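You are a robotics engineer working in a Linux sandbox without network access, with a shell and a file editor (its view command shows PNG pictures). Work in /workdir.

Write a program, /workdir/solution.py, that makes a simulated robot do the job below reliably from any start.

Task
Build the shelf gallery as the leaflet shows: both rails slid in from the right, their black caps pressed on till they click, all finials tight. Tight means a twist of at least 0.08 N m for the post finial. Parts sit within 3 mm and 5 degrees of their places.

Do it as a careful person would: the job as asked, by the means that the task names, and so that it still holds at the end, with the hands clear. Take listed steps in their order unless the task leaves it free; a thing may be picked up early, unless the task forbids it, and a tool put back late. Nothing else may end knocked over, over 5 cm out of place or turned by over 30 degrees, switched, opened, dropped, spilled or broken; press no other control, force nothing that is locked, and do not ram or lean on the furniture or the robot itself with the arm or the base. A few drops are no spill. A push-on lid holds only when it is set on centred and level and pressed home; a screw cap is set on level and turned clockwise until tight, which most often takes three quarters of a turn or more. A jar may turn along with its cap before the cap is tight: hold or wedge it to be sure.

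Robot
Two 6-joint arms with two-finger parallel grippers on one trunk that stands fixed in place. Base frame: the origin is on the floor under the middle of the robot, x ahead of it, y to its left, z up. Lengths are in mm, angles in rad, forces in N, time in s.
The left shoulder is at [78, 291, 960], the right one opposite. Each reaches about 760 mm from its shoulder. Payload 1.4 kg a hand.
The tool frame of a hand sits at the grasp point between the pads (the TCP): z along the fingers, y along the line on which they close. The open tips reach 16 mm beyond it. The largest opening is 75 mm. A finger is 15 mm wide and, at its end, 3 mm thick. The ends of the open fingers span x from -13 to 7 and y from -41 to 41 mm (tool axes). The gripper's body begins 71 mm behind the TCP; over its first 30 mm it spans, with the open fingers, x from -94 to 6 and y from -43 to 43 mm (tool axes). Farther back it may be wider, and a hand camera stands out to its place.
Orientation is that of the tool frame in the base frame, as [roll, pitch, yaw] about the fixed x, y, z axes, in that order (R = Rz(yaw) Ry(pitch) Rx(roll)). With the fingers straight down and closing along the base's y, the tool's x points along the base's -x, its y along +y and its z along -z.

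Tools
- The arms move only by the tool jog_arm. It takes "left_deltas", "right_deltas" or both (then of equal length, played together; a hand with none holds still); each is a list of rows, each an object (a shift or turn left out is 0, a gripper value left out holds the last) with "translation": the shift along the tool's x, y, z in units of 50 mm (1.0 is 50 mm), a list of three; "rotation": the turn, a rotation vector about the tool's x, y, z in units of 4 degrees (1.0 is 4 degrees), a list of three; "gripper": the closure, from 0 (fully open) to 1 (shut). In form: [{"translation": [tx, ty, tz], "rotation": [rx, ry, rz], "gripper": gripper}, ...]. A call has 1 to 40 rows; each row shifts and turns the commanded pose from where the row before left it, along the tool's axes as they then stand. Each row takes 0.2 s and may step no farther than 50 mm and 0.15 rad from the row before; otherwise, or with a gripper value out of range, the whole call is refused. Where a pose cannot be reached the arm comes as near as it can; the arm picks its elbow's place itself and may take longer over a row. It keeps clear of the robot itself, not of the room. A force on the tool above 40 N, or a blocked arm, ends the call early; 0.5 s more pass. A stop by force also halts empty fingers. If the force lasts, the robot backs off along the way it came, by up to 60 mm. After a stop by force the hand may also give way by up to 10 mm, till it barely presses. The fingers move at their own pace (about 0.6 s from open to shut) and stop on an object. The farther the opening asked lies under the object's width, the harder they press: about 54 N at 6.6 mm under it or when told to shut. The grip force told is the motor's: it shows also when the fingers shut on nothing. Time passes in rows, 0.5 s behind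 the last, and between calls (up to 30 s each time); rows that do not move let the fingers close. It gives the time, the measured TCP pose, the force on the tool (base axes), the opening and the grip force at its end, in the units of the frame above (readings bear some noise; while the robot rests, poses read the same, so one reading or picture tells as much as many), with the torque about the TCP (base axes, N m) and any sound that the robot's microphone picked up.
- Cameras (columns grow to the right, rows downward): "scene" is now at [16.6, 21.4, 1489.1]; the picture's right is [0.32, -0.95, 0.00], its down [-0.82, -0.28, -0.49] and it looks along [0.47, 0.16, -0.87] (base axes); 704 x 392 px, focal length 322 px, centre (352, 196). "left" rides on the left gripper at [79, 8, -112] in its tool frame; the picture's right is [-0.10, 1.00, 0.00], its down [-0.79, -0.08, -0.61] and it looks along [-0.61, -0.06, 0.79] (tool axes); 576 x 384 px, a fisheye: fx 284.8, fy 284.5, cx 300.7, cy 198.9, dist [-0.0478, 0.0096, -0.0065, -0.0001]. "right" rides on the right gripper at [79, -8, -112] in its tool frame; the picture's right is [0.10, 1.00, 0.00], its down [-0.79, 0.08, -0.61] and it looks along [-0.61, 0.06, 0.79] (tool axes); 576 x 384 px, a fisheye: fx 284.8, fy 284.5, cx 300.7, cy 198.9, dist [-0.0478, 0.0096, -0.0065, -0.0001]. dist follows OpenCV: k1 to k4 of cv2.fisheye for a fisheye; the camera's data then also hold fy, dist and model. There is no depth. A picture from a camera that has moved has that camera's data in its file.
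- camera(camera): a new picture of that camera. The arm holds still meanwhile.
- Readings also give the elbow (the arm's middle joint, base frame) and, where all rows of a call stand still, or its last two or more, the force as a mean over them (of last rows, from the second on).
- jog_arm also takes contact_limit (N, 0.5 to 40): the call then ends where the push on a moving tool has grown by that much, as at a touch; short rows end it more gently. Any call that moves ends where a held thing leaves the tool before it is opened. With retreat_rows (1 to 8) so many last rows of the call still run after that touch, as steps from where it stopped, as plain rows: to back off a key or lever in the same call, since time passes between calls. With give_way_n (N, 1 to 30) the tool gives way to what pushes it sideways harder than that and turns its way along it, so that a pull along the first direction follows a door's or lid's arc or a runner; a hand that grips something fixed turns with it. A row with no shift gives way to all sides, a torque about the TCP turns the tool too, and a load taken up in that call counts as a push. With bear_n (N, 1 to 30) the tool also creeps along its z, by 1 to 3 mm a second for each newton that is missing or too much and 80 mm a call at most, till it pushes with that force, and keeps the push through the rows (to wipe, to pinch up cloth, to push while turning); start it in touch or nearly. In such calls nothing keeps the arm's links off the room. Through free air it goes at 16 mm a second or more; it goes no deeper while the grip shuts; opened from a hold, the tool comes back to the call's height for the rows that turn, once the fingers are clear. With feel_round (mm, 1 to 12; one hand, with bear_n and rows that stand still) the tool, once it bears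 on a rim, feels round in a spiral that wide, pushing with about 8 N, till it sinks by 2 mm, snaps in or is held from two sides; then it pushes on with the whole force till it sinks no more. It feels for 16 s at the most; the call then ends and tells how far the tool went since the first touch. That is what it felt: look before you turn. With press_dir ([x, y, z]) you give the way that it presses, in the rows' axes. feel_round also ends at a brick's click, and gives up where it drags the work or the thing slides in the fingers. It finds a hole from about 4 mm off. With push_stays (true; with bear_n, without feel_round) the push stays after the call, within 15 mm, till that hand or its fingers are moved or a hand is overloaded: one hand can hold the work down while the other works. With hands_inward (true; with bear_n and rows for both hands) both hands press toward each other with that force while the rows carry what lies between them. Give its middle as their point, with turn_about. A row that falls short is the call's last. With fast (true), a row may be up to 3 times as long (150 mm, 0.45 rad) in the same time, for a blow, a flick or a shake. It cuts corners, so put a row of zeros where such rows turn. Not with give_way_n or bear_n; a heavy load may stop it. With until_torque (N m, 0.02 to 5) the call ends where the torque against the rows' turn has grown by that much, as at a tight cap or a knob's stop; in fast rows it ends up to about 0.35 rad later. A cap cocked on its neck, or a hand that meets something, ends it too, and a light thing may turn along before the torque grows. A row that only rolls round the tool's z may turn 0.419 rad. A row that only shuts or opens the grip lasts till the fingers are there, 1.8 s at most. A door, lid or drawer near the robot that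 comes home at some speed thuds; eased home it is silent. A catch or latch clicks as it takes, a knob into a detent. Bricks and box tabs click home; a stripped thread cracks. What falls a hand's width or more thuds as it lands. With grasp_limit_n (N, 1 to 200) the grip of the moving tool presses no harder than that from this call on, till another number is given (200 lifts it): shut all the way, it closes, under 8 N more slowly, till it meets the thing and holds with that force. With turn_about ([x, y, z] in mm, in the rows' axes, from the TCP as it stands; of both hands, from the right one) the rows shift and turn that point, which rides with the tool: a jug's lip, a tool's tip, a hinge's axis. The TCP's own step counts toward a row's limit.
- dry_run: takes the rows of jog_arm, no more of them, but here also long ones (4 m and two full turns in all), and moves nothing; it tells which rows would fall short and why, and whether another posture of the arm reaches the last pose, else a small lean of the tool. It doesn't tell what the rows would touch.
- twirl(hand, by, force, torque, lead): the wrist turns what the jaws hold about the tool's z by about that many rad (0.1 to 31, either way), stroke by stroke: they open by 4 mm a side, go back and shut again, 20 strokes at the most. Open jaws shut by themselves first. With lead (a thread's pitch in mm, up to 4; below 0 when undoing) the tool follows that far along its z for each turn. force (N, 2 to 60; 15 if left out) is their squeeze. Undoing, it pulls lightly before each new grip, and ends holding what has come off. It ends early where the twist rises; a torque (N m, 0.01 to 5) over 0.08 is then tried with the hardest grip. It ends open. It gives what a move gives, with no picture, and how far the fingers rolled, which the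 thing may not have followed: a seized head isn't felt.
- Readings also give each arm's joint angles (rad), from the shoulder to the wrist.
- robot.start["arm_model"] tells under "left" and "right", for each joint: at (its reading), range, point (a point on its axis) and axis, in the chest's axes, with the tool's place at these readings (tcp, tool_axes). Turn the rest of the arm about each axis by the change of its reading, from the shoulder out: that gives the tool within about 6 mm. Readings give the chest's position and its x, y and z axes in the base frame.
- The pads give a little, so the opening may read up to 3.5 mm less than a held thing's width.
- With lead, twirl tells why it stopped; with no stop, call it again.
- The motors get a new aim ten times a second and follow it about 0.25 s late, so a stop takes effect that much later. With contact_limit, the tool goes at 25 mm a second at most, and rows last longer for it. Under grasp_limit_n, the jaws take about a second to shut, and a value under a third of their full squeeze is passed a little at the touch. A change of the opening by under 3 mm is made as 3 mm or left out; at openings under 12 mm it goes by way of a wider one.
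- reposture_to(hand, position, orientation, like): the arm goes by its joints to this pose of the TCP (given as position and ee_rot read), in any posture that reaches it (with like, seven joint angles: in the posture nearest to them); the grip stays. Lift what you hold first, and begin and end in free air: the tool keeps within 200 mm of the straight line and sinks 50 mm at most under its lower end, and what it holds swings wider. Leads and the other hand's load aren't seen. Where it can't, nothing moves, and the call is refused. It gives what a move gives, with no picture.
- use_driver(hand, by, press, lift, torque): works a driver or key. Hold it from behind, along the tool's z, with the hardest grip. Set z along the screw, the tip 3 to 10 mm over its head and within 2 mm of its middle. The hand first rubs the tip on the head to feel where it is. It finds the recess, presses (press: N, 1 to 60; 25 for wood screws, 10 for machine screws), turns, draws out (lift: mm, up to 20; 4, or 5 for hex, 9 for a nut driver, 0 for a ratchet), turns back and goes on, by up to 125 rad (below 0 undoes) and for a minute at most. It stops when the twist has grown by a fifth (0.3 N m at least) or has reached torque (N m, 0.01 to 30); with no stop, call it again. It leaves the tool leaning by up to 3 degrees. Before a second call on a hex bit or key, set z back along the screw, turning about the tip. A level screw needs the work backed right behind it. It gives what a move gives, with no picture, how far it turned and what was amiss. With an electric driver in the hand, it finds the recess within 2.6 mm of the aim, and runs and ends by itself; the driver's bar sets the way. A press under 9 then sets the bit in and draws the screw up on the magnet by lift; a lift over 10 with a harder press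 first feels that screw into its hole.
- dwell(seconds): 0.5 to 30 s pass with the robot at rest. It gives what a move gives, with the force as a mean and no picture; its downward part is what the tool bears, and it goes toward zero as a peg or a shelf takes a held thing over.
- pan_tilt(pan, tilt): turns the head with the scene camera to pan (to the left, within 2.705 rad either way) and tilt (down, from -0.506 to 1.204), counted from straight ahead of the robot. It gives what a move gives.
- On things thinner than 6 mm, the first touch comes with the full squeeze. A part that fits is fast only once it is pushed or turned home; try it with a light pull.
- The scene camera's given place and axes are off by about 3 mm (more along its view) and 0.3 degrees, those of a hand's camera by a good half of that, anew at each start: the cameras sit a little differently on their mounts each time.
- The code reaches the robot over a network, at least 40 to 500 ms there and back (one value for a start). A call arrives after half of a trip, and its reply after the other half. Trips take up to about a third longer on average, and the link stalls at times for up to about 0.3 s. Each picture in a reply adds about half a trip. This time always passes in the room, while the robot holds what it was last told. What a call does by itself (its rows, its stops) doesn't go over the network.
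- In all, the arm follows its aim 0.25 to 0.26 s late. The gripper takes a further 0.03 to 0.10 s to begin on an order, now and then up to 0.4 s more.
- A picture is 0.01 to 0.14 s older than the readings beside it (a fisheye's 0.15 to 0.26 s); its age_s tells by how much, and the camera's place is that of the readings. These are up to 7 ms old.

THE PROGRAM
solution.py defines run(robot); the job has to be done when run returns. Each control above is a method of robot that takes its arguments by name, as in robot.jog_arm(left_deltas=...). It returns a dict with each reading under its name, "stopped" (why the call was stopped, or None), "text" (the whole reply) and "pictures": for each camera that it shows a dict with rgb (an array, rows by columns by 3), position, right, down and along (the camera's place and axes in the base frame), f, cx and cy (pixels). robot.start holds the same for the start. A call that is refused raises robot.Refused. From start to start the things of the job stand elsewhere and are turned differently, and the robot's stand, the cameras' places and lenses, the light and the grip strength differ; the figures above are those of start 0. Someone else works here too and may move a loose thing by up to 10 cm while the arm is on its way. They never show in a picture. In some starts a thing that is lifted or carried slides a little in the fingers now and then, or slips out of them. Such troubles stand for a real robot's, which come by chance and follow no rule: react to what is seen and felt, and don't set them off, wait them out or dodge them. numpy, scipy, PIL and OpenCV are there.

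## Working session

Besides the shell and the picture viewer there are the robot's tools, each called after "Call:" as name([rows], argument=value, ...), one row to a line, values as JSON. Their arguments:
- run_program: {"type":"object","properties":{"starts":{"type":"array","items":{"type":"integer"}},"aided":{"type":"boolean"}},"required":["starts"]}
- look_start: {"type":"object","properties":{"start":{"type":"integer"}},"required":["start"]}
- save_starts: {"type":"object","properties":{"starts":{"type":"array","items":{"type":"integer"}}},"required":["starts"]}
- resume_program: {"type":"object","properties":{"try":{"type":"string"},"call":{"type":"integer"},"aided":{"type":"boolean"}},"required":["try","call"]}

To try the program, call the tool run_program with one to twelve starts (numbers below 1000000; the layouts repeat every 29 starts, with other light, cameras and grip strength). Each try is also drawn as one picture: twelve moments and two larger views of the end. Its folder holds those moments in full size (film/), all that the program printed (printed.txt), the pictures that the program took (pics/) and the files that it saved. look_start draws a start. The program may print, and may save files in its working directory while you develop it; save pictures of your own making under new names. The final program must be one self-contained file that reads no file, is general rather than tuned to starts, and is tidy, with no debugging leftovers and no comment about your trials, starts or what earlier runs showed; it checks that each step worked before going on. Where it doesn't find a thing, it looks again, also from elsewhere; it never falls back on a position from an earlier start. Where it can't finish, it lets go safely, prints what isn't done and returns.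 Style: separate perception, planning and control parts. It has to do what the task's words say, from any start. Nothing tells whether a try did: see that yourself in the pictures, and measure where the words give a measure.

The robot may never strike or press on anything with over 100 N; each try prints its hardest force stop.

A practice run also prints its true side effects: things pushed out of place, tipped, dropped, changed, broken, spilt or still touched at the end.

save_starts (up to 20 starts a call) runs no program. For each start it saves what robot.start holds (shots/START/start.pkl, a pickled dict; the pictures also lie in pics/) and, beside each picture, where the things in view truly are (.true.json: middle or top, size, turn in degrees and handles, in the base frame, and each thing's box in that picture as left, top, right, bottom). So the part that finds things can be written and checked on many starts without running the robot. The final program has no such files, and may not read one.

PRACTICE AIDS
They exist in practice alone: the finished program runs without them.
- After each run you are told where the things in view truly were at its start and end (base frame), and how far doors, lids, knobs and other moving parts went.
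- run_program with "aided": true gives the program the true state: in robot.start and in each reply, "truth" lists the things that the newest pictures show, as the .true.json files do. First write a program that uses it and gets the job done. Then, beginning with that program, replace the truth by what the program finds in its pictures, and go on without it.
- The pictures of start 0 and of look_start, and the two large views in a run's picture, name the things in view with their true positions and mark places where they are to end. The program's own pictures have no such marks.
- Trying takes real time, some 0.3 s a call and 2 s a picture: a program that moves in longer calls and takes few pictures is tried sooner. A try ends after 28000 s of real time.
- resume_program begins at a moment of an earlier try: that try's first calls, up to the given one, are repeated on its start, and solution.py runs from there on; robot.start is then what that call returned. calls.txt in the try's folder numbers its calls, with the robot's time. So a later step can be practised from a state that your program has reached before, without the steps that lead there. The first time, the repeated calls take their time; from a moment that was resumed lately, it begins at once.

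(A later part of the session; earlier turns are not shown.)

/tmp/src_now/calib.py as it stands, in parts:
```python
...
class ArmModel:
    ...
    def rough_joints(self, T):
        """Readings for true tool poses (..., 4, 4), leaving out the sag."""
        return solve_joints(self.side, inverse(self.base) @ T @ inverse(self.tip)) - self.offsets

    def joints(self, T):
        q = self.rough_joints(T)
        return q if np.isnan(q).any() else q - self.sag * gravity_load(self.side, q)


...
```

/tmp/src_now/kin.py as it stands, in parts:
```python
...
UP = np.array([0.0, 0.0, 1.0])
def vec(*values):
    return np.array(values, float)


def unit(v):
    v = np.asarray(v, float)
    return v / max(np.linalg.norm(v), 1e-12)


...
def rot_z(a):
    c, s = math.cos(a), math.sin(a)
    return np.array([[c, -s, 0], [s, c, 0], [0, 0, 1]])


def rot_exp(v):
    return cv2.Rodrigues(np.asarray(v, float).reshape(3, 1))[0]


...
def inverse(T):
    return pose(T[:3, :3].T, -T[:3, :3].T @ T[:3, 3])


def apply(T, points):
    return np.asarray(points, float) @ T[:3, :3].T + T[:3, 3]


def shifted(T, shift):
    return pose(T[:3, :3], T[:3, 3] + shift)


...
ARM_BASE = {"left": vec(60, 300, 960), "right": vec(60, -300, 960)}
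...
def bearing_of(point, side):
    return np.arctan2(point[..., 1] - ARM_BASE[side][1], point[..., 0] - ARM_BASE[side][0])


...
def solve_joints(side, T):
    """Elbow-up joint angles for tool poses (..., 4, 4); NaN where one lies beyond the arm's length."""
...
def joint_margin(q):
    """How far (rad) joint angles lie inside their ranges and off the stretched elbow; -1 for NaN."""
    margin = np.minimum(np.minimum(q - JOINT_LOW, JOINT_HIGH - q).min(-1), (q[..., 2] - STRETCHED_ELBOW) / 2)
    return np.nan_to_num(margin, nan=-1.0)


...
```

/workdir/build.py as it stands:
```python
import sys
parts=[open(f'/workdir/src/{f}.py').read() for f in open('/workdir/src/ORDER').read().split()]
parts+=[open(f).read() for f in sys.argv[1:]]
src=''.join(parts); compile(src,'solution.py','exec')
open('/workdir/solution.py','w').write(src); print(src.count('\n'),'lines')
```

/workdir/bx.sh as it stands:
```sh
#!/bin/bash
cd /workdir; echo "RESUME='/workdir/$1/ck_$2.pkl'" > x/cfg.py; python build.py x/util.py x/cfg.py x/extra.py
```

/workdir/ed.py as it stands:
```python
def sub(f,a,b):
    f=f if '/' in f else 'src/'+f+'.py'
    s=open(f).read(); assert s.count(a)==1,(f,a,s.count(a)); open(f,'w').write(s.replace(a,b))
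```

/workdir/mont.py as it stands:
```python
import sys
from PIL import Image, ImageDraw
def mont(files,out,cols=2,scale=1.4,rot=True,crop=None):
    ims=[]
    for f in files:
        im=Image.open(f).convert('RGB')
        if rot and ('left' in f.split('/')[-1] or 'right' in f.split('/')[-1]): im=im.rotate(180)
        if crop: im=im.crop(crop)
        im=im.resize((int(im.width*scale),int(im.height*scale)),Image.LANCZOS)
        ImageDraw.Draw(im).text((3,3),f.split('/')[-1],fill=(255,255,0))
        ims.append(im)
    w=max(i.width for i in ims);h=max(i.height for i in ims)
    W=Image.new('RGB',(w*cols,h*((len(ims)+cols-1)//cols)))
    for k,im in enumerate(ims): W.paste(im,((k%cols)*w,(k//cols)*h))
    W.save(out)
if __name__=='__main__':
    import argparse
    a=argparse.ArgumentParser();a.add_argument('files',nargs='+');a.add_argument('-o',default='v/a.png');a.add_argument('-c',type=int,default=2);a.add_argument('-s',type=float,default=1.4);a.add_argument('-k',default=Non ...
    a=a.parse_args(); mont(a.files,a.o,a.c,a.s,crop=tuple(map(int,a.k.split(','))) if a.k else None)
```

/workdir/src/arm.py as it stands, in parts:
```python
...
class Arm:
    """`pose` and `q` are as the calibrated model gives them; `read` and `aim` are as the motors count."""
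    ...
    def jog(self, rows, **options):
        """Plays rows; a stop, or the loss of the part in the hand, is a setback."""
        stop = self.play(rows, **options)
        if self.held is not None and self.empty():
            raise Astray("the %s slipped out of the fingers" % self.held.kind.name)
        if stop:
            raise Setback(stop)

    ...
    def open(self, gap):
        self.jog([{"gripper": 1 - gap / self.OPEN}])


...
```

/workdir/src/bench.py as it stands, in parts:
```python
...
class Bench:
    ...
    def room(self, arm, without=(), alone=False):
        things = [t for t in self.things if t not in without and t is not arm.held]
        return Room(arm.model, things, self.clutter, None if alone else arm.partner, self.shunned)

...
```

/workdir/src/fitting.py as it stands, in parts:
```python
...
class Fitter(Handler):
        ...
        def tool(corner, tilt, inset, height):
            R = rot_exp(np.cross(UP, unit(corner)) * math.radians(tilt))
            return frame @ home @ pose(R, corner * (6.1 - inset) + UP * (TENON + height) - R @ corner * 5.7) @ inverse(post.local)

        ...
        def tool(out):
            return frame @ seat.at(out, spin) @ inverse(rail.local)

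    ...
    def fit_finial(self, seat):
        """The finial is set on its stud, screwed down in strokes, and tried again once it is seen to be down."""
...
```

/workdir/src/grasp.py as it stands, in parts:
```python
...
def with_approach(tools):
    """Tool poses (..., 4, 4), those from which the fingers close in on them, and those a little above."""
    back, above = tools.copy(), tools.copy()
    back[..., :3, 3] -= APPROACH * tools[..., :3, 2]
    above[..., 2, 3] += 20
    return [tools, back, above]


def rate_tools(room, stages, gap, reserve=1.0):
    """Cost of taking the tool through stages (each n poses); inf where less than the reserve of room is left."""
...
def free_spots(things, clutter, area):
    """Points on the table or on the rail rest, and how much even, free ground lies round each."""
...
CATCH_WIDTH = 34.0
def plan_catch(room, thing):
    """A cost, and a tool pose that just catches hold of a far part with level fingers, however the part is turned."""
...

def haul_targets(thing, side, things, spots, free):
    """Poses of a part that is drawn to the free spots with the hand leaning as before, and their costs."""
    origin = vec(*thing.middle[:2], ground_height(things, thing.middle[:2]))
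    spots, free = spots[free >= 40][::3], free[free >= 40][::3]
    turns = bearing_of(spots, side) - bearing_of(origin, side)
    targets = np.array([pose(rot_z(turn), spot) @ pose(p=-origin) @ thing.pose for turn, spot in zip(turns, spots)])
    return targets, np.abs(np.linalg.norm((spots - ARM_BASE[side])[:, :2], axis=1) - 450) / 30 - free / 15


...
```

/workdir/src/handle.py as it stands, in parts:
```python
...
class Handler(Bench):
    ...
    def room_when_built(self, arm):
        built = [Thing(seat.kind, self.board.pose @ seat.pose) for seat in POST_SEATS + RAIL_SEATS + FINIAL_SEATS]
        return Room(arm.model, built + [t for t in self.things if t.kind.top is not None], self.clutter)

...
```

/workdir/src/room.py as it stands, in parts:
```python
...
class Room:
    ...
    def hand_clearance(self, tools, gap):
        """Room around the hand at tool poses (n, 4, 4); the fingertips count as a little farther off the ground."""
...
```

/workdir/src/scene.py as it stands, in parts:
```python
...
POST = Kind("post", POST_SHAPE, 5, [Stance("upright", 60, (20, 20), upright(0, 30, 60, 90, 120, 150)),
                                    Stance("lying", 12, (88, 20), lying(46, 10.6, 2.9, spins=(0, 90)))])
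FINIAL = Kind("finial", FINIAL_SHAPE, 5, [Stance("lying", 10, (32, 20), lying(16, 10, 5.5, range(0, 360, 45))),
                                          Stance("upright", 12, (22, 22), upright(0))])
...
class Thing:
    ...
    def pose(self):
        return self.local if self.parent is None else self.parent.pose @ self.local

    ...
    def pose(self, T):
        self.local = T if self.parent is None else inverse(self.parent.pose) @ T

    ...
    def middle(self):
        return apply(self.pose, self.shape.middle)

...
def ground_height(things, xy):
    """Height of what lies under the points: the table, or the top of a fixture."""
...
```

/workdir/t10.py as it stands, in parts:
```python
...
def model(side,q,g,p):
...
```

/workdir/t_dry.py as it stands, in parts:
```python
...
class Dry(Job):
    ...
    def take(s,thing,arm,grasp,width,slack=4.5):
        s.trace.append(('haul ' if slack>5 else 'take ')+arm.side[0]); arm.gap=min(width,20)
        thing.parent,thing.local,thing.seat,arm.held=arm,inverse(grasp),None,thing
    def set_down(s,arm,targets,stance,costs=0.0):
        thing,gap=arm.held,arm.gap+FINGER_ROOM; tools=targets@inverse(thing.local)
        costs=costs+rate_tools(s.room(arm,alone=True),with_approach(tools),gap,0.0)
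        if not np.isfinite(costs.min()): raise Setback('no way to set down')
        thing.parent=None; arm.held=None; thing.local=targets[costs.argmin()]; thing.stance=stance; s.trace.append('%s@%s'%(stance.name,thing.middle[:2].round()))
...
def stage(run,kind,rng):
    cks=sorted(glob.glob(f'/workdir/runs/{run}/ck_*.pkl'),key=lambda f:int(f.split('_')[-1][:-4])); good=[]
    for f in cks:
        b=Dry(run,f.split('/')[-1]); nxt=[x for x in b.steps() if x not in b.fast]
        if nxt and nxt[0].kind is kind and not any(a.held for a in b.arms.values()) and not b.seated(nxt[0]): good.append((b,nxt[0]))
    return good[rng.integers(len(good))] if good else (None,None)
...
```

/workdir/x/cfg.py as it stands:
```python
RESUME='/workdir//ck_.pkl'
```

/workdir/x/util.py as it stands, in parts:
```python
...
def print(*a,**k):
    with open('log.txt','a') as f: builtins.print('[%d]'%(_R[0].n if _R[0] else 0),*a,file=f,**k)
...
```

```bash
cd /workdir && cat > t_f3.py <<'EOF'
from t_dry import *
rng=np.random.default_rng(0)
for _ in range(30):
    b,seat=stage('041_start34',FINIAL,rng)
    if seat.name=='finial 1': break
loose=[t for t in b.things if t.kind is FINIAL and t.parent is None]; part=loose[0]
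st=FINIAL.stances[0]; part.local=pose(rot_z(math.radians(-106)),vec(576.3,138.3,754))@st.poses[0]; part.stance=st
for a in b.arms.values():
    cost,T=plan_catch(b.room(a,[part],alone=True),part); P(a.side,cost,T[:3,3],T[:3,2],T[:3,0],np.degrees(a.model.joints(T)))
    if np.isfinite(cost):
        others=[t for t in b.things if t is not part]
        targets,costs=haul_targets(part,a.side,others,*free_spots(others,b.clutter,b.area)); grasp=inverse(part.pose)@T
        P(len(targets),np.isfinite(rate_tools(b.room_when_built(a),[targets@grasp],CATCH_WIDTH,0.0)).sum(), np.isfinite(rate_tools(b.room(a,alone=True),with_approach(targets@grasp),36,0.0)).sum())
        P(np.sort(b.room_when_built(a).hand_clearance(targets@grasp,CATCH_WIDTH))[-5:], np.sort(joint_margin(a.model.rough_joints(targets@grasp)))[-5:], targets[0][:3,3],part.pose[:3,3])
EOF
python t_f3.py; sed -n 140,422p src/scene.py
```

```text
left 7.688475495680747 [575.7 139.9 768.7] [ 0.7  0.5 -0.5] [-0.4 -0.3 -0.9] [-29.3  56.8  85.7   1.1 -54.9 -50.4]
258 0 0
[-17.3 -17.3 -17.3 -17.3 -17.3] [0.6 0.6 0.6 0.6 0.6] [ 298.9 -375.7  741.5] [580.7 153.6 765.5]
right 7.680749371577077 [575.5 139.8 768.7] [ 0.7  0.5 -0.5] [-0.4 -0.3 -0.9] [ 41.3  70.6  63.1 -18.8   3.    5.9]
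258 0 0
[-17.3 -17.3 -17.3 -17.3 -17.3] [0.7 0.7 0.7 0.7 0.7] [ 299.3 -377.2  741.5] [580.7 153.6 765.5]
                bodies = [(thing.shape, self._seen(k, thing, self.fit.x))] + self._others(k, thing, self.fit.x)
                uv = uv[first_hit(bodies, view.lens.rays(uv))[1] == 0]
                total += view.picture.looks_like(thing.shape.material)[uv[:, 1], uv[:, 0]].sum()
                count += len(uv)
        return total / count

    def merit(self, thing):
        return self.support(thing)[0] * min(self.filling(thing) / 0.6, 1.0)

    def confirms(self, thing, share=0.5, extent=12):
        found, length = self.support(thing)
        return found > share and length > extent

    def commit(self):
        poses = {thing: self.pose_of(thing) for thing in self.moving}
        for thing in sorted(poses, key=lambda t: t.parent is not None):
            thing.pose = poses[thing]


def search(views, things, part, starts, freedoms):
    """The survey that shows a part best, begun from one pose after the other till there is no doubt.

    `freedoms()` gives the freedoms for the part as it then lies."""
    def survey_from(T):
        part.pose = T
        survey = Survey(views, freedoms(), things, (12, 6, 3.5, 2.5))
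        share, extent = survey.support(part)
        return (share - 0.35) * extent, survey

    was = part.pose
    merit, best = survey_from(was)
    for T in starts:
        if best.confirms(part, SURE):
            break
        rival, survey = survey_from(T)
        if rival > max(1.2 * merit, 3):
            merit, best = survey_from(survey.pose_of(part))
    part.pose = was
    return best


class Seat:
    """A part's place in the board's frame. The part comes out of it along `way`."""

    def __init__(self, name, kind, T):
        self.name, self.kind, self.pose = name, kind, T
        self.way = T[:3, 2] * (-1 if kind is RAIL else 1)

    def at(self, out, spin=0.0):
        return shifted(self.pose, out * self.way) @ pose(rot_z(spin))

    def out(self, local):
        return (local - self.pose)[:3, 3] @ self.way


POST_SEATS = [Seat("post %d" % (k + 1), POST, pose(p=socket - UP * TENON)) for k, socket in enumerate(SOCKETS)]
FINIAL_SEATS = [Seat("finial %d" % (k + 1), FINIAL, seat.at(POST_TOP)) for k, seat in enumerate(POST_SEATS)]
RAIL_SEATS = [Seat(name + " rail", RAIL, pose(rot_y(-math.pi / 2), SOCKETS[-1] + vec(POST_WIDTH / 2 + RAIL_HEAD, 0, z - TENON)))
              for name, z in zip(("lower", "upper"), POST_HOLES)]
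CAP_SEATS = [Seat("cap of the " + seat.name, CAP, seat.at(CAP_DEPTH - RAIL_LENGTH)) for seat in RAIL_SEATS]


def board_about(board, point):
    return Freedom(board, (3, 3, 2), (0.25, 0.25, 0.4), pose(p=point))


def sight_in_seat(views, things, part, outs):
    """How far a part stands out of its seat, searched for from each of `outs`; None if it isn't there."""
    board, seat, found = part.parent, part.seat, [(0.5 if part.kind is RAIL else LIKELY, None)]
    for out in outs:
        probe = Thing(HEAD if part.kind is RAIL else part.kind, seat.at(out))
        probe.parent = board
        chosen, play = best_views(views, probe, 4), 0.8 + out / 80
        if chosen:
            freedoms = [board_about(board, probe.middle), Freedom(probe, (play, play, 4), (0.7, 0.7, 2.5), probe.pose)]
            survey = Survey(chosen, freedoms, [t for t in things if t is not part], (10, 6, 3.5, 2.5))
            if survey.support(probe)[1] > 6 and survey.confirms(board):
                found.append((survey.merit(probe), seat.out(inverse(survey.pose_of(board)) @ survey.pose_of(probe))))
    return max(found, key=lambda entry: entry[0])[1]


def locate_in_seat(views, things, part):
    """Like `sight_in_seat`, from near where the part is believed to be; a rail is then sought all along its way."""
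    out, step = part.seat.out(part.local), 8 if part.kind is RAIL else 4
    found = sight_in_seat(views, things, part, {max(round(out + step * k), 0) for k in range(-2, 3)})
    if found is None and part.kind is RAIL:
        found = sight_in_seat(views, things, part, range(0, 270, step))
    return found


# ----------------------------------------------------------------------------
# Perception: finding things in overhead maps made from several views
# ----------------------------------------------------------------------------
def vote(views, material, points, explained=()):
    """From -1 to 1 for each of the points (m, n, 3): whether the views show the material there.

    What is seen of the bodies in `explained` doesn't count."""
    total, weight = 0.0, 0.02
    for view in views:
        clear = 1 - np.maximum(view.picture.blocked, view.mask_of(explained, view.from_base, 2))
        clear[[0, -1]], clear[:, [0, -1]] = 0, 0
        seen = apply(view.from_base, points)
        uv = view.lens.project(seen)
        w = read_along(clear, uv) * (seen[..., 2] > 0) * (300 / np.linalg.norm(seen, axis=-1).clip(200)) ** 2
        total = total + w * (2 * read_along(view.picture.looks_like(material), uv) - 1)
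        weight = weight + w
    return (total / weight).astype(np.float32)


def solidity(views, thing):
    """The vote for the least convincing third of a part's axis, or for a fixture's middle."""
    points = BEADS[thing.kind][:, :3] if thing.kind in BEADS else [thing.shape.middle]
    votes = np.sort(vote(views, thing.shape.material, apply(thing.pose, points)[None])[0])
    return votes[:math.ceil(len(votes) / 3)].mean()


class Overhead:
    """A grid over the table on which the views vote for materials."""

    def __init__(self, views, low, high, cell):
        self.views, self.cell = views, cell
        self.xy = np.stack(np.meshgrid(*[np.arange(a, b, cell) for a, b in zip(low, high)], indexing="ij"), -1)

    def votes(self, material, z, explained=()):
        return vote(self.views, material, np.dstack([self.xy, np.broadcast_to(z, self.xy.shape[:2])]), explained)

    def places(self, votes, length, width, most):
        """The best few (score, x, y, turn) for a footprint with the material inside and not around it."""
        rim = max(8.0, 0.12 * width)
        half = int((math.hypot(length, width) / 2 + rim) / self.cell) + 2
        x, y = np.indices((2 * half + 1,) * 2) * self.cell - half * self.cell
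        best, best_turn = np.full(votes.shape, -1.0), np.zeros(votes.shape)
        count = 1 if length == width else int(np.clip(math.pi * length / min(width, 40), 8, 120))
        for turn in np.arange(count) * math.pi / count:
            u, v = x * math.cos(turn) + y * math.sin(turn), y * math.cos(turn) - x * math.sin(turn)
            out = np.maximum(np.abs(u) - length / 2, np.abs(v) - width / 2)
            inside, around = ramp(out, 0, -self.cell), (out > 2) & (out < rim + 2)
            kernel = (0.6 * inside / inside.sum() - 0.4 * around / around.sum()).astype(np.float32)
            score = cv2.filter2D(votes, -1, kernel, borderType=cv2.BORDER_CONSTANT)
            best_turn[score > best], best = turn, np.maximum(best, score)
        found = []
        while len(found) < most and best.max() > 0.2:
            at = np.unravel_index(best.argmax(), best.shape)
            found.append((best[at], *self.xy[at], best_turn[at]))
            local = (self.xy - self.xy[at]) @ rot_z(best_turn[at])[:2, :2]
            best[(np.abs(local) < vec(length, width) * 0.7 + 4).all(-1)] = -1
        return found


def ground_height(things, xy):
    """Height of what lies under the points: the table, or the top of a fixture."""
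    z = np.full(np.shape(xy)[:-1], TABLE_Z)
    for thing in things:
        if thing.kind.top is not None:
            local = (xy - thing.pose[:2, 3]) @ thing.pose[:2, :2]
            z[(np.abs(local) < thing.shape.corners.max(0)[:2]).all(-1)] = TABLE_Z + thing.kind.top
    return z


def best_views(views, thing, count):
    """The views that show most of a thing, each from a different direction."""
    corners = apply(thing.pose, thing.shape.corners[::max(len(thing.shape.corners) // 16, 1)])
    worth = np.array([view.shows(corners).mean() / np.linalg.norm(view.camera[:3, 3] - thing.middle) for view in views])
    sights = np.array([unit(view.camera[:3, 3] - thing.middle) for view in views])
    chosen = []
    while len(chosen) < count and worth.max() > 0:
        k = worth.argmax()
        chosen.append(views[k])
        worth = worth * (1 - 0.5 * ramp(sights @ sights[k], 0.8, 1.0))
        worth[k] = 0
    return chosen


def try_place(views, things, kind, stance, place, slack):
    """The best-fitting thing of a kind at a place on the table, as a list of at most one (merit, thing)."""
    _, x, y, turn = place
    z = TABLE_Z if stance.on_table else float(ground_height(things, vec(x, y)))
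    swing = min(20.0, 600 * slack / stance.footprint[0])
    tilt = 0.3 if kind.top else 1.5
    best = None
    for local in stance.poses:
        thing = Thing(kind, pose(rot_z(turn), vec(x, y, z)) @ local, stance)
        chosen = best_views(views, thing, 4)
        if chosen:
            freedom = Freedom(thing, (5 * slack, 5 * slack, 1.5 * slack), (tilt * slack, tilt * slack, swing))
            survey = Survey(chosen, [freedom], things, (10 * slack, 6, 3.5, 2.5), 5.0)
            share, extent = survey.support(thing)
            if extent > 12 and (best is None or share > best[0]):
                best = share, thing, survey
    if best is None:
        return []
    share, thing, survey = best
    survey.commit()
    merit = survey.merit(thing)
    if kind is RAIL:
        thing.pose = max((thing.pose, thing.pose @ END_FOR_END), key=lambda T: head_evidence(views, things, T))
        merit = (merit + solidity(views, thing)) / 2
    return [(merit, thing)]


def head_evidence(views, things, T):
    """Above zero where the views show a rail's head at T, below where they show that there is none."""
    head = Thing(HEAD, T)
    chosen = best_views(views, head, 4)
    if not chosen:
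        return 0.0
    survey = Survey(chosen, [Freedom(head, (1, 1, 3), (1, 1, 1), T)], things)
    return (survey.merit(head) - 0.3) * survey.support(head)[1]


def find(views, things, kind, wanted, area, slack=1.0):
    """Up to `wanted` things of a kind that the views show in an area (two corners), besides the known `things`."""
    overhead = Overhead(views, *area, 2.0 if kind.top is None else 4.0)
    material, tried = kind.shape.material, []
    ground = ground_height(things, overhead.xy)

    def best(least):
        chosen = []
        for merit, thing in sorted(tried, key=lambda entry: -entry[0]):
            if merit > least and not any(overlap(thing, other) for other in list(things) + chosen):
                chosen.append(thing)
        return chosen[:wanted]

    for stance in kind.stances:
        explained = [(t.shape, t.pose) for t in list(things) + best(SURE) if t.shape.material == material]
        votes = overhead.votes(material, stance.level + (TABLE_Z if stance.on_table else ground), explained)
        for place in overhead.places(votes, *stance.footprint, wanted - len(best(SURE)) + 3):
            tried += try_place(views, list(things) + best(SURE), kind, stance, place, slack)
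            if len(best(SURE)) == wanted:
                return best(SURE)
    return best(LIKELY)


def board_guesses(views):
    """Rough poses of the board, either way round, from views of arms that aren't calibrated yet."""
    overhead = Overhead(views, (150, -500), (950, 700), 4.0)
    places = overhead.places(overhead.votes("board", TABLE_Z + BOARD_TOP), *BOARD.stances[0].footprint, 1)
    return [pose(rot_z(turn), vec(x, y, TABLE_Z)) @ local for _, x, y, turn in places for local in BOARD.stances[0].poses]


def refind_board(views, things, board):
    """Follows the board, with what is fitted to it, to where the views show it. Returns whether they do."""
    was, found = board.pose, []
    moved = [T for T in board_guesses(views) if T[:3, 0] @ was[:3, 0] > 0]
    for board.pose in [was] + moved:
        survey = Survey(best_views(views, board, 6), [Freedom(board, (10, 10, 1), (0.1, 0.1, 3))], things, (20, 10, 5, 2.5), 6.0)
        found.append((survey.support(board)[0], survey.pose_of(board)))
    share, T = max(found, key=lambda entry: entry[0])
    board.pose = pose(rot_z(math.atan2(T[1, 0], T[0, 0])), vec(T[0, 3], T[1, 3], TABLE_Z)) if share > LIKELY else was
    return share > LIKELY


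def table_area(views):
    """Two corners of the table top: the largest patch of its colour."""
    overhead = Overhead(views, (100, -800), (1100, 1000), 8.0)
    votes = cv2.blur(overhead.votes("table", TABLE_Z), (3, 3))
    _, labels, stats, _ = cv2.connectedComponentsWithStats((votes > -0.2).astype(np.uint8) & (votes != 0))
    xy = overhead.xy[labels == 1 + stats[1:, cv2.CC_STAT_AREA].argmax()]
    return np.percentile(xy, 0.5, axis=0) - 15, np.percentile(xy, 99.5, axis=0) + 15


def overlap(a, b):
    """Whether two things claim the same room."""
    return min(b.shape.distance(apply(inverse(b.pose), a.middle)), a.shape.distance(apply(inverse(a.pose), b.middle))) < 3.0


class Clutter:
    """Height map of what stands on the table besides the kit. The leaflet leans away from the robot."""

    CELL, SLOPE, HIGHEST = 6.0, 1.4, 270.0

    def __init__(self, views, things, area):
        self.low = area[0] + 45
        overhead = Overhead(views, self.low, area[1] - 45, self.CELL)
        foreign = overhead.votes("table", TABLE_Z, [(t.shape, t.pose) for t in things]) < -0.6
        foreign = cv2.morphologyEx(foreign.astype(np.uint8), cv2.MORPH_OPEN, np.ones((9, 9), np.uint8))
        foreign[-1] = 1
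        behind = np.maximum.accumulate(cv2.dilate(foreign, np.ones((5, 5), np.uint8)), axis=0)
        self.heights = TABLE_Z + np.minimum(np.cumsum(behind, axis=0) * self.CELL * self.SLOPE, self.HIGHEST)

    def height(self, xy):
        cell = np.clip(((xy - self.low) / self.CELL).round().astype(int), 0, np.array(self.heights.shape) - 1)
        return self.heights[cell[..., 0], cell[..., 1]]
```

```bash
cd /workdir && python - <<'EOF'
from ed import *
sub('grasp','''def haul_targets(thing, side, things, spots, free):
    """Poses of a part that is drawn to the free spots with the hand leaning as before, and their costs."""
    origin = vec(*thing.middle[:2], ground_height(things, thing.middle[:2]))
    spots, free = spots[free >= 40][::3], free[free >= 40][::3]
    turns = bearing_of(spots, side) - bearing_of(origin, side)
    targets = np.array([pose(rot_z(turn), spot) @ pose(p=-origin) @ thing.pose for turn, spot in zip(turns, spots)])
    return targets, np.abs(np.linalg.norm((spots - ARM_BASE[side])[:, :2], axis=1) - 450) / 30 - free / 15
''','''def haul_targets(thing, tool, side, spots, free):
    """Poses of a part that is drawn to the free spots, and their costs.

    The hand leans as it did at the pose `tool`; with a small part it may straighten up if it has to."""
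    spots, free = spots[free >= 40][::3], free[free >= 40][::3]
    turns = bearing_of(spots, side) - bearing_of(thing.middle, side)
    cost = np.abs(np.linalg.norm((spots - ARM_BASE[side])[:, :2], axis=1) - 450) / 30 - free / 15
    tilts, targets = [0.0] if thing.kind is POST else [0.0, 0.3, 0.6], []
    for tilt in tilts:
        T = pose(rot_exp(tilt * unit(np.cross(UP, tool[:3, 2])))) @ thing.pose
        foot = vec(*apply(T, thing.shape.middle)[:2], apply(T, thing.shape.corners)[:, 2].min())
        targets += [pose(rot_z(turn), spot) @ shifted(T, -foot) for turn, spot in zip(turns, spots)]
    return np.array(targets), np.concatenate([cost + 30 * tilt for tilt in tilts])
''')
sub('handle','''        if np.isfinite(cost):
            others = [t for t in self.things if t is not thing]
            targets, costs = haul_targets(thing, arm.side, others, *free_spots(others, self.clutter, self.area))
            grasp = inverse(thing.pose) @ T
            costs += rate_tools(self.room_when_built(arm), [targets @ grasp], CATCH_WIDTH, 0.0)
            self.take(thing, arm, grasp, CATCH_WIDTH, CATCH_WIDTH - 8)
            self.set_down(arm, targets, thing.stance, costs)
        return np.isfinite(cost)
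''','''        others, grasp = [t for t in self.things if t is not thing], inverse(thing.pose) @ T
        targets, costs = haul_targets(thing, T, arm.side, *free_spots(others, self.clutter, self.area))
        costs += rate_tools(self.room_when_built(arm), [targets @ grasp], CATCH_WIDTH, 0.0)
        if not np.isfinite(cost + costs.min()):
            return False
        self.take(thing, arm, grasp, CATCH_WIDTH, CATCH_WIDTH - 8)
        self.set_down(arm, targets, thing.stance, costs)
        return True
''')
EOF
cat >> t_f3.py <<'EOF'
EOF
python - <<'EOF'
import re
s=open('/workdir/t_f3.py').read().split('for a in b.arms')[0]+'''
for k in range(3):
    try: b.fit_finial(seat)
    except Reached: P('ok'); break
    except Setback as e: P(e)
P(b.trace)
'''
open('/workdir/t_f3.py','w').write(s)
EOF
python t_f3.py
cp x/extra.py x/extra_stop.py
cat > x/extra.py <<'EOF'
def EXTRA(robot):
    turn=Arm.turn; cnt=[0]
    def board():
        robot.camera(camera='scene'); return robot.board['centre'],robot.board['yaw'],robot.board.get('tilt')
    def turn2(s,pushes,**k):
        cnt[0]+=1; print('bias',np.degrees(s.bias),board(),'partner',s.partner.pose[:3,3])
        for p in pushes:
            turn(s,[p],**k); print('  step',(s.pose-p.tool)[:3,3],np.degrees(s.q-s.model.joints(p.tool)),'aim',(s.read-s.aim)[:3,3],s.force,s.gap,board())
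        if cnt[0]==2: raise SystemError
        return False
    Arm.turn=turn2
EOF
./bx.sh runs/047_start86 1021
```

```text
ok
['take r']
2886 lines
```

Call:
resume_program(try="047_start86", call=1021, aided=true)

```text
start 86: the program ran to its end; ended at 2011 s after 139 calls; force stops 0; side effects: gal finial0 is still touched; picture: runs/049_start86/film.png
truly, at the start (base frame, mm): oak shelf board middle [511.0, 109.0, 742.0], turned 92.0 degrees; gallery post middle [552.0, 608.0, 778.0], turned -104.0 degrees; gallery post middle [341.0, 250.0, 778.0], turned 141.0 degrees; gallery post middle [625.0, 342.0, 778.0], turned 17.0 degrees; gallery post middle [290.0, 220.0, 778.0], turned 137.0 degrees; gallery post middle [313.0, 484.0, 778.0], turned 64.0 degrees; gallery rail middle [292.0, -44.0, 750.0], turned -175.0 degrees; gallery rail middle [342.0, -40.0, 750.0], turned -175.0 degrees; post finial middle [428.0, -170.0, 740.0], turned 124.0 degrees; post finial middle [578.0, -194.0, 740.0], turned 49.0 degrees; post finial middle [341.0, -288.0, 740.0], turned 58.0 degrees; post finial middle [649.0, -279.0, 740.0], turned 12.0 degrees; post finial middle [485.0, -347.0, 740.0], turned -91.0 degrees; rail end cap middle [260.0, 354.0, 746.0], turned -157.0 degrees; rail end cap middle [306.0, 373.0, 746.0], turned -157.0 degrees; rail rest middle [318.0, -46.0, 740.0], turned -85.0 degrees
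truly, at the end (base frame, mm): oak shelf board middle [511.0, 109.0, 742.0], turned 92.0 degrees; gallery post middle [551.0, 270.0, 785.0], turned -88.0 degrees; gallery post middle [556.0, 110.0, 785.0], turned 92.0 degrees; gallery post middle [554.0, 190.0, 785.0], turned -88.0 degrees; gallery post middle [561.0, -50.0, 785.0], turned 90.0 degrees; gallery post middle [559.0, 30.0, 785.0], turned 89.0 degrees; gallery rail middle [556.0, 106.0, 807.0], turned 2.0 degrees; gallery rail middle [557.0, 104.0, 775.0], turned 2.0 degrees; post finial middle [559.0, 30.0, 845.0], turned -65.0 degrees; post finial middle [578.0, -194.0, 740.0], turned 49.0 degrees; post finial middle [561.0, -50.0, 840.0], turned -120.0 degrees; post finial middle [649.0, -279.0, 740.0], turned 12.0 degrees; post finial middle [509.0, -330.0, 740.0], turned -12.0 degrees; rail end cap middle [563.0, -73.0, 807.0], turned -178.0 degrees; rail end cap middle [563.0, -74.0, 775.0], turned 2.0 degrees; leaflet middle [755.0, 72.0, 863.0], turned -94.0 degrees
```

```bash
cd /workdir; cp x/extra_stop.py x/extra.py; cut -c1-220 runs/049_start86/log.txt | tail -60
```

```text
[1103]   step [-0.2  0.5 -1.9] [-0.   0.5 -0.9  1.2 -0.4 -0.6] aim [ 5.5 -3.1  9.6] [-1.6 -0.3  3. ] 20.1 ([511.0, 109.0, 742.0], 92.0, 0)
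[1105]   step [-0.2  2.4 -2.8] [ 0.1  0.3 -0.3  0.7 -0.4 -0.3] aim [ 5.5 -1.6  8.8] [-2.5  0.4  0.8] 20.1 ([511.0, 109.0, 742.0], 92.0, 0)
[1107]   step [-0.4  2.1 -2.6] [ 0.1  0.2 -0.   0.3 -0.3 -0.3] aim [ 5.2 -2.   8.7] [-1.4  0.3  0.2] 20.1 ([511.0, 109.0, 742.0], 92.0, 0)
[1109]   step [-0.1  0.8 -2.1] [-0.   0.4 -0.7  1.  -0.3 -0.2] aim [ 5.1 -2.9  8.7] [-0.5  0.1  1.2] 20.1 ([511.0, 109.0, 742.0], 92.0, 0)
[1111]   step [ 0.7  1.4 -2. ] [ 0.1  0.6 -1.   1.2 -0.3 -0.2] aim [ 5.2 -2.5  8.4] [-0.3  0.2  1.8] 20.1 ([511.0, 109.0, 742.0], 92.0, 0)
[1113]   step [-0.   1.4 -1.9] [ 0.   0.3 -0.5  0.7 -0.4 -0.1] aim [ 4.3 -2.4  7.9] [-1.5  0.2  0.7] 20.1 ([511.0, 109.0, 742.0], 92.0, 0)
[1115]   step [ 0.4  1.5 -2. ] [-0.   0.2 -0.3  0.3 -0.6 -0.2] aim [ 4.2 -2.3  7.3] [-2.6  1.4  0.5] 20.1 ([511.0, 109.0, 742.0], 92.0, 0)
[1117]   step [ 1.2  2.5 -2.4] [ 0.2  0.4 -0.4  0.3 -0.2  0. ] aim [ 4.3 -1.7  6.5] [-4.   1.2  0.1] 20.1 ([511.0, 109.0, 742.0], 92.0, 0)
[1119]   step [-14.2   6.5 -28.9] [-0.1  3.8 -2.1  3.9 -0.9 -0.7] aim [-10.5   2.4 -15.8] [ 3.4 -0.1 -0.2] 20.1 ([511.0, 109.0, 742.0], 92.0, 0)
[1119]    turned 0.36 False [ 0.3 -0.2  0.5] [1.4 0.6 1.4] [ 25.5 -14.3  15. ] 20.1 [0.01, 0.05, -0.02]
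[1128] bias [-0.1 -0.5  0.7 -0.1  0.  -0.1] ([511.0, 109.0, 742.0], 92.0, 0) partner [ 260.6 -469.9  989.3]
[1130]   step [ 3.2 -4.6 10.2] [-0.4 -1.8  2.2 -3.1 -1.1 -0.7] aim [10.6 -5.7 17.1] [-1.7  3.   0.5] 20.1 ([511.0, 109.0, 742.0], 92.0, 0)
[1132]   step [-1.5  0.3 -1.4] [-0.2  0.2  0.   0.4 -0.6 -0.8] aim [ 6.3 -1.9  8.1] [ 0.3 -1.3  2.8] 20.1 ([511.0, 109.0, 742.0], 92.0, 0)
[1134]   step [-1.7  0.3 -1.9] [-0.2  0.1  0.1  0.2 -0.7 -0.9] aim [ 6.9 -2.5  8.3] [0.7 0.4 1.5] 20.1 ([511.0, 109.0, 742.0], 92.0, 0)
[1136]   step [-1.8  0.6 -2.2] [-0.2 -0.   0.5 -0.2 -0.6 -0.5] aim [ 7.4 -2.9  8.5] [ 0.  -0.1  1.5] 20.1 ([511.0, 109.0, 742.0], 92.0, 0)
[1138]   step [-1.7  0.8 -2.2] [-0.1 -0.   0.5 -0.2 -0.5 -0.6] aim [ 8.  -3.1  9. ] [ 0.1 -0.8  1.9] 20.1 ([511.0, 109.0, 742.0], 92.0, 0)
[1140]   step [-1.5  1.1 -2.9] [-0.1  0.   0.7 -0.5 -0.4 -0.4] aim [ 8.6 -3.2  8.8] [-0.5  0.1  1.4] 20.1 ([511.0, 109.0, 742.0], 92.0, 0)
[1142]   step [-1.4  0.3 -2.8] [-0.2  0.1  0.4 -0.3 -0.8 -0.5] aim [ 9.  -3.7  9.1] [-0.4  0.6  2.5] 20.1 ([511.0, 109.0, 742.0], 92.0, 0)
[1144]   step [-1.3  2.  -3.3] [ 0.1 -0.   0.8 -0.7 -0.3 -0.4] aim [ 9.  -2.7  8.7] [-2.1  0.1  0.5] 20.1 ([511.0, 109.0, 742.0], 92.0, 0)
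[1146]   step [-2.9  1.3 -2.4] [-0.2 -0.3  1.  -0.5 -0.8 -0.2] aim [ 7.7 -2.8  9.3] [ 0.5 -0.3 -0.4] 20.1 ([511.0, 109.0, 742.0], 92.0, 0)
[1148]   step [-2.4  1.6 -2.5] [-0.1 -0.3  1.  -0.5 -0.7 -0.3] aim [ 7.9 -2.5  8.9] [0.5 0.  0.2] 20.1 ([511.0, 109.0, 742.0], 92.0, 0)
[1150]   step [-2.4  2.2 -2.4] [-0.  -0.4  1.2 -0.6 -0.5 -0. ] aim [ 7.5 -2.   8.6] [-0.8  0.9  0.2] 20.1 ([511.0, 109.0, 742.0], 92.0, 0)
[1152]   step [-1.8  1.7 -2. ] [-0.1 -0.4  1.  -0.4 -0.9 -0.1] aim [ 7.4 -2.   8.5] [-0.1 -0.5  0.6] 20.1 ([511.0, 109.0, 742.0], 92.0, 0)
[1154]   step [-1.8  1.5 -1.8] [-0.2 -0.6  1.3 -0.8 -1.  -0.5] aim [ 6.8 -2.   8.1] [ 0.4 -1.2  0.8] 20.1 ([511.0, 109.0, 742.0], 92.0, 0)
[1156]   step [-1.4  1.7 -2.1] [-0.1 -0.5  1.4 -0.9 -0.8 -0.5] aim [ 6.2 -1.8  7.2] [ 0.3 -0.4  1.4] 20.1 ([511.0, 109.0, 742.0], 92.0, 0)
[1158]   step [-0.7  1.2 -1.5] [-0.1 -0.6  1.3 -0.9 -0.9 -0.4] aim [ 5.7 -1.8  7.1] [ 1.1 -1.1 -0.2] 20.1 ([511.0, 109.0, 742.0], 92.0, 0)
[1160]   step [-15.7   7.4 -31.1] [-0.1  4.7 -3.7  5.4 -1.3  0.1] aim [-10.4   4.4 -17.5] [ 1.4 -0.2  0.2] 20.1 ([511.0, 109.0, 742.0], 92.0, 0)
[1160] CRASH Traceback (most recent call last):
  File "solution.py", line 2872, in run
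    try: _run(robot)
         ~~~~^^^^^^^
  File "solution.py", line 2737, in run
    job.work()
    ~~~~~~~~^^
  File "solution.py", line 2726, in work
    if all(self.finish(seat) for seat in self.steps()) and not self.persist("rails", self.check_rails):
       ~~~^^^^^^^^^^^^^^^^^^^^^^^^^^^^^^^^^^^^^^^^^^^^
  File "solution.py", line 2726, in <genexpr>
    if all(self.finish(seat) for seat in self.steps()) and not self.persist("rails", self.check_rails):
           ~~~~~~~~~~~^^^^^^
  File "solution.py", line 2856, in fin2
    ok=fin(s,seat); print('DONE' if ok else 'FAILED',seat.name,'t=%.0f'%robot.t,true_off(seat)); save_state(s,'ck_%d.pkl'%robot.n); return ok
  File "solution.py", line 2679, in finish
    done = self.persist(seat.name, lambda: seat in self.fast or fit(seat))
  File "solution.py", line 2662, in persist
    step()
    ~~~~^^
  File "solution.py", line 2679, in <lambda>
    done = self.persist(seat.name, lambda: seat in self.fast or fit(seat))
                                                                ~~~^^^^^^
  File "solution.py", line 2553, in fit_finial
    self.screw(arm, finial, stroke)
    ~~~~~~~~~~^^^^^^^^^^^^^^^^^^^^^
  File "solution.py", line 2627, in screw
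    stopped = arm.turn(pushes[:math.ceil((needed - turns) / step)])
  File "solution.py", line 2884, in turn2
    if cnt[0]==2: raise SystemError
                  ^^^^^^^^^^^^^^^^^
SystemError
```

```bash
cd /workdir && ls runs/049_start86 runs/049_start86/film | tail -30; tail -5 runs/049_start86/calls.txt; awk '$1>=1114 && $1<=1132' runs/049_start86/calls.txt; python mont.py $(ls runs/049_start86/pics/*scene.png | tail -2) -o v/a.png -c 2 -s 1
```

```text
runs/049_start86:
calls.txt
film
film.png
log.txt
my_001_sight_lying_finial.jpg
my_002_sight_held_finial.jpg
my_003_sight_held_finial.jpg
my_004_gauge_board.jpg
pics
printed.txt
solution.py
sv_001.pkl
sv_002.pkl
sv_003.pkl
sv_004.pkl

runs/049_start86/film:
00_0s.png
01_190s.png
02_478s.png
03_1181s.png
04_1826s.png
05_1957s.png
06_1964s.png
07_1986s.png
08_1993s.png
09_2003s.png
10_2008s.png
11_2011s.png
1156 2007.8 s camera
1157 2009.3 s jog_arm
1158 2009.5 s camera
1159 2011.0 s jog_arm
1160 2011.1 s camera
1114 1966.7 s jog_arm
1115 1966.9 s camera
1116 1968.4 s jog_arm
1117 1968.5 s camera
1118 1970.0 s jog_arm
1119 1970.2 s camera
1120 1971.7 s jog_arm
1121 1972.8 s jog_arm
1122 1978.2 s jog_arm
1123 1979.3 s jog_arm
1124 1980.5 s jog_arm
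1125 1981.6 s jog_arm
1126 1982.8 s jog_arm
1127 1984.3 s jog_arm
1128 1984.4 s camera
1129 1985.9 s jog_arm
1130 1986.1 s camera
1131 1987.6 s jog_arm
1132 1987.7 s camera
```

View /workdir/runs/049_start86/film.png

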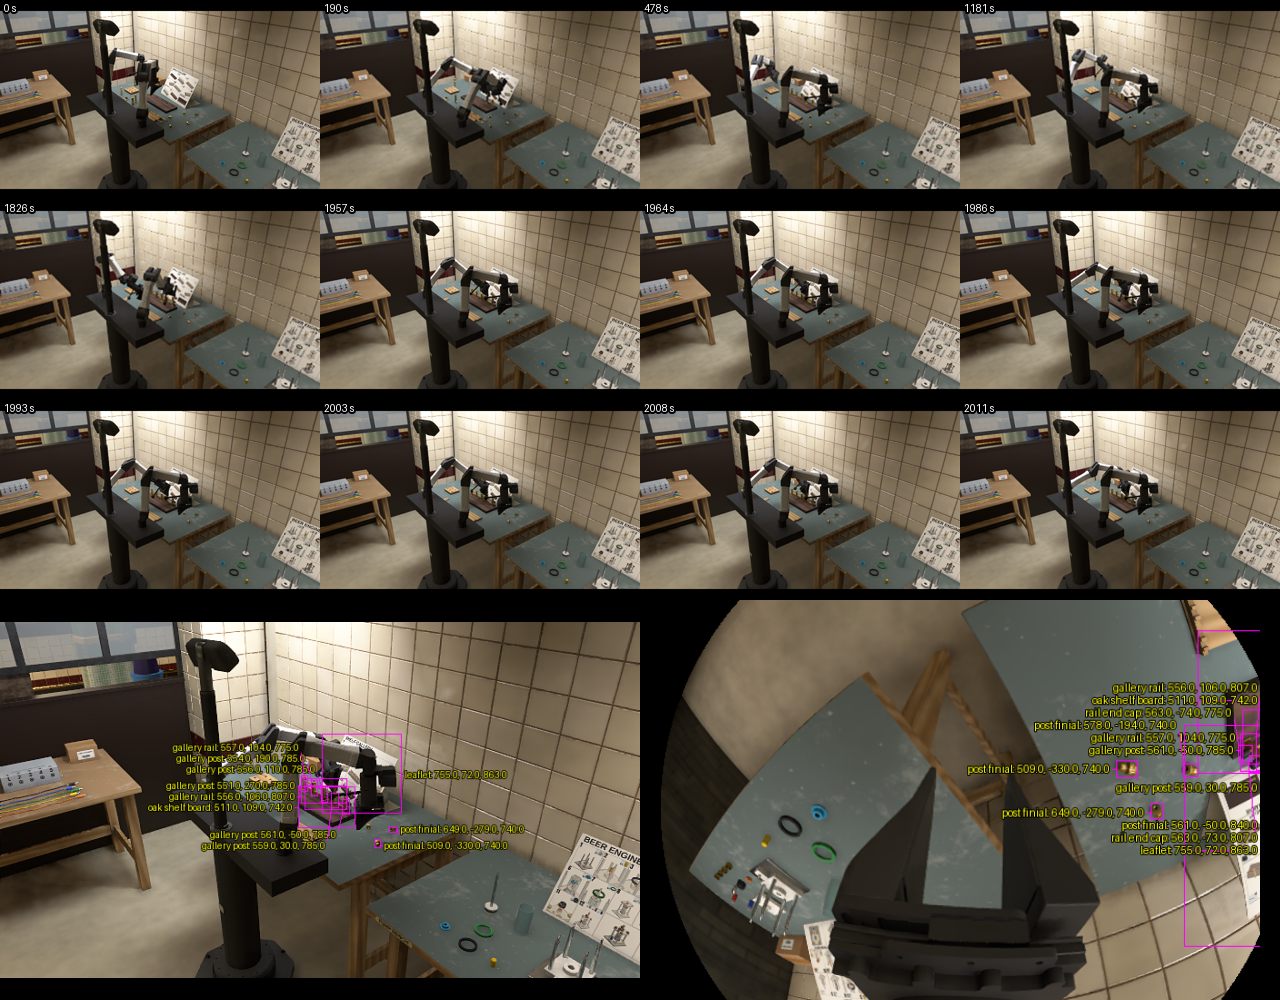

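```bash
cd /workdir && cat > x/extra.py <<'EOF'
def EXTRA(robot):
    turn=Arm.turn; cnt=[0]
    def turn2(s,pushes,**k):
        turn(s,pushes[:-2])
        for p in pushes[-2:]:
            turn(s,[p],**k); print('  step',(s.pose-p.tool)[:3,3],'goal q',np.degrees(s.model.joints(p.tool)),'aim q',np.degrees(solve_joints(s.side,s.aim)),'read q',np.degrees(solve_joints(s.side,s.read)),s.aim[:3,3])
            print('\n'.join(l for l in s.reply['text'].split('\n') if not l.startswith(('right','chest'))))
            robot.camera(camera='left')
        for k in range(3):
            s.jog([{}]*5); print('  wait',(s.pose-p.tool)[:3,3],np.degrees(solve_joints(s.side,s.read)),s.force)
        robot.camera(camera='left')
        print(np.degrees(s.model.offsets),np.degrees(s.model.sag))
        raise SystemError
    Arm.turn=turn2
EOF
./bx.sh runs/047_start86 1021; cp x/extra_stop.py x/extra.py
```

```text
2889 lines
```

Call:
resume_program(try="047_start86", call=1021, aided=true)

```text
start 86: the program ran to its end; ended at 1965 s after 86 calls; force stops 0; side effects: gal finial0 is still touched; picture: runs/050_start86/film.png
truly, at the start (base frame, mm): oak shelf board middle [511.0, 109.0, 742.0], turned 92.0 degrees; gallery post middle [552.0, 608.0, 778.0], turned -104.0 degrees; gallery post middle [341.0, 250.0, 778.0], turned 141.0 degrees; gallery post middle [625.0, 342.0, 778.0], turned 17.0 degrees; gallery post middle [290.0, 220.0, 778.0], turned 137.0 degrees; gallery post middle [313.0, 484.0, 778.0], turned 64.0 degrees; gallery rail middle [292.0, -44.0, 750.0], turned -175.0 degrees; gallery rail middle [342.0, -40.0, 750.0], turned -175.0 degrees; post finial middle [428.0, -170.0, 740.0], turned 124.0 degrees; post finial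 middle [578.0, -194.0, 740.0], turned 49.0 degrees; post finial middle [341.0, -288.0, 740.0], turned 58.0 degrees; post finial middle [649.0, -279.0, 740.0], turned 12.0 degrees; post finial middle [485.0, -347.0, 740.0], turned -91.0 degrees; rail end cap middle [260.0, 354.0, 746.0], turned -157.0 degrees; rail end cap middle [306.0, 373.0, 746.0], turned -157.0 degrees; rail rest middle [318.0, -46.0, 740.0], turned -85.0 degrees
truly, at the end (base frame, mm): oak shelf board middle [511.0, 109.0, 742.0], turned 92.0 degrees; gallery post middle [551.0, 270.0, 785.0], turned -88.0 degrees; gallery post middle [557.0, 110.0, 785.0], turned 92.0 degrees; gallery post middle [554.0, 190.0, 785.0], turned -88.0 degrees; gallery post middle [562.0, -50.0, 785.0], turned 90.0 degrees; gallery post middle [559.0, 30.0, 785.0], turned 90.0 degrees; gallery rail middle [556.0, 105.0, 807.0], turned 2.0 degrees; gallery rail middle [557.0, 105.0, 775.0], turned 2.0 degrees; post finial middle [559.0, 30.0, 846.0], turned 42.0 degrees; post finial middle [578.0, -194.0, 740.0], turned 49.0 degrees; post finial middle [562.0, -50.0, 840.0], turned -120.0 degrees; post finial middle [649.0, -279.0, 740.0], turned 12.0 degrees; post finial middle [509.0, -330.0, 740.0], turned -12.0 degrees; rail end cap middle [562.0, -73.0, 807.0], turned -178.0 degrees; rail end cap middle [563.0, -74.0, 775.0], turned 2.0 degrees; leaflet middle [755.0, 72.0, 863.0], turned -94.0 degrees
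```

```bash
cd /workdir; cut -c1-260 runs/050_start86/log.txt | sed -n '/stroke/,/CRASH/p'; python mont.py $(ls runs/050_start86/pics/*left.png | tail -3) -o v/a.png -c 3 -s 1
```

```text
[1086]    stroke left 128 lean 48
[1093]     #5 gauge l board 0.78/699 [3.3 0.3 1.6 0.  0.2 0.4] cams
[1100]   step [0.4 0.2 1.4] goal q [-19.1  60.3  51.9  45.6  42.5  57.1] aim q [-19.   60.8  52.7  45.9  41.8  57.3] read q [-19.1  60.1  52.1  45.5  42.2  57.1] [558.   40.7 829.6]
[1100] time: 1958.0
left_position: [562.0, 37.2, 839.8]
left_ee_rot: [-3.112, 0.815, 1.674]
left_wrist_force: [-0.9, 0.4, 1.4]
left_torque: [-0.08, 0.04, 0.0]
left_finger_gap: 20.2
left_finger_force: 31.2
left_joint angles: [0.333, 1.049, 0.0, 0.909, 0.794, 0.834, -0.997]
left_elbow: [295.2, 219.1, 1090.9]
left joints allow a turn about the tool's z of: [1.047, -3.142]
[1102]   step [ -8.3   3.5 -15.5] goal q [-18.5  70.7  30.6  64.2  45.6  68.2] aim q [-18.4  71.2  31.5  64.2  44.9  68.4] read q [-18.6  72.5  29.8  66.4  45.1  68.2] [559.9  40.3 831.3]
[1102] time: 1959.7
left_position: [554.3, 40.2, 827.1]
left_ee_rot: [-3.034, 0.801, 1.59]
left_wrist_force: [0.9, -0.8, 1.9]
left_torque: [0.03, 0.05, 0.03]
left_finger_gap: 20.2
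left_finger_force: 31.8
left_joint angles: [0.323, 1.272, 0.0, 0.504, 1.169, 0.784, -1.194]
left_elbow: [318.0, 212.8, 1038.0]
left joints allow a turn about the tool's z of: [0.698, -0.175]
[1104]   wait [ 3.1 -0.2  1.6] [-18.3  71.7  28.8  64.9  46.2  68.4] [4.1 0.  3.9]
[1105]   wait [ 3.2 -0.2  1.6] [-18.3  71.8  28.6  65.   46.2  68.4] [ 4.2 -0.6  3.8]
[1106]   wait [ 3.1 -0.1  1.7] [-18.3  71.5  29.3  64.5  46.3  68.3] [ 3.6 -0.7  3.6]
[1107] [ 0.1 -1.1  0.7 -2.8  0.2 -1.9] [ 0.   0.1 -0.1  0.6  0.3  0.7]
[1107] CRASH Traceback (most recent call last):
    self.screw(arm, finial, stroke)
    ~~~~~~~~~~^^^^^^^^^^^^^^^^^^^^^
  File "solution.py", line 2627, in screw
    stopped = arm.turn(pushes[:math.ceil((needed - turns) / step)])
  File "solution.py", line 2888, in turn2
    raise SystemError
SystemError
```

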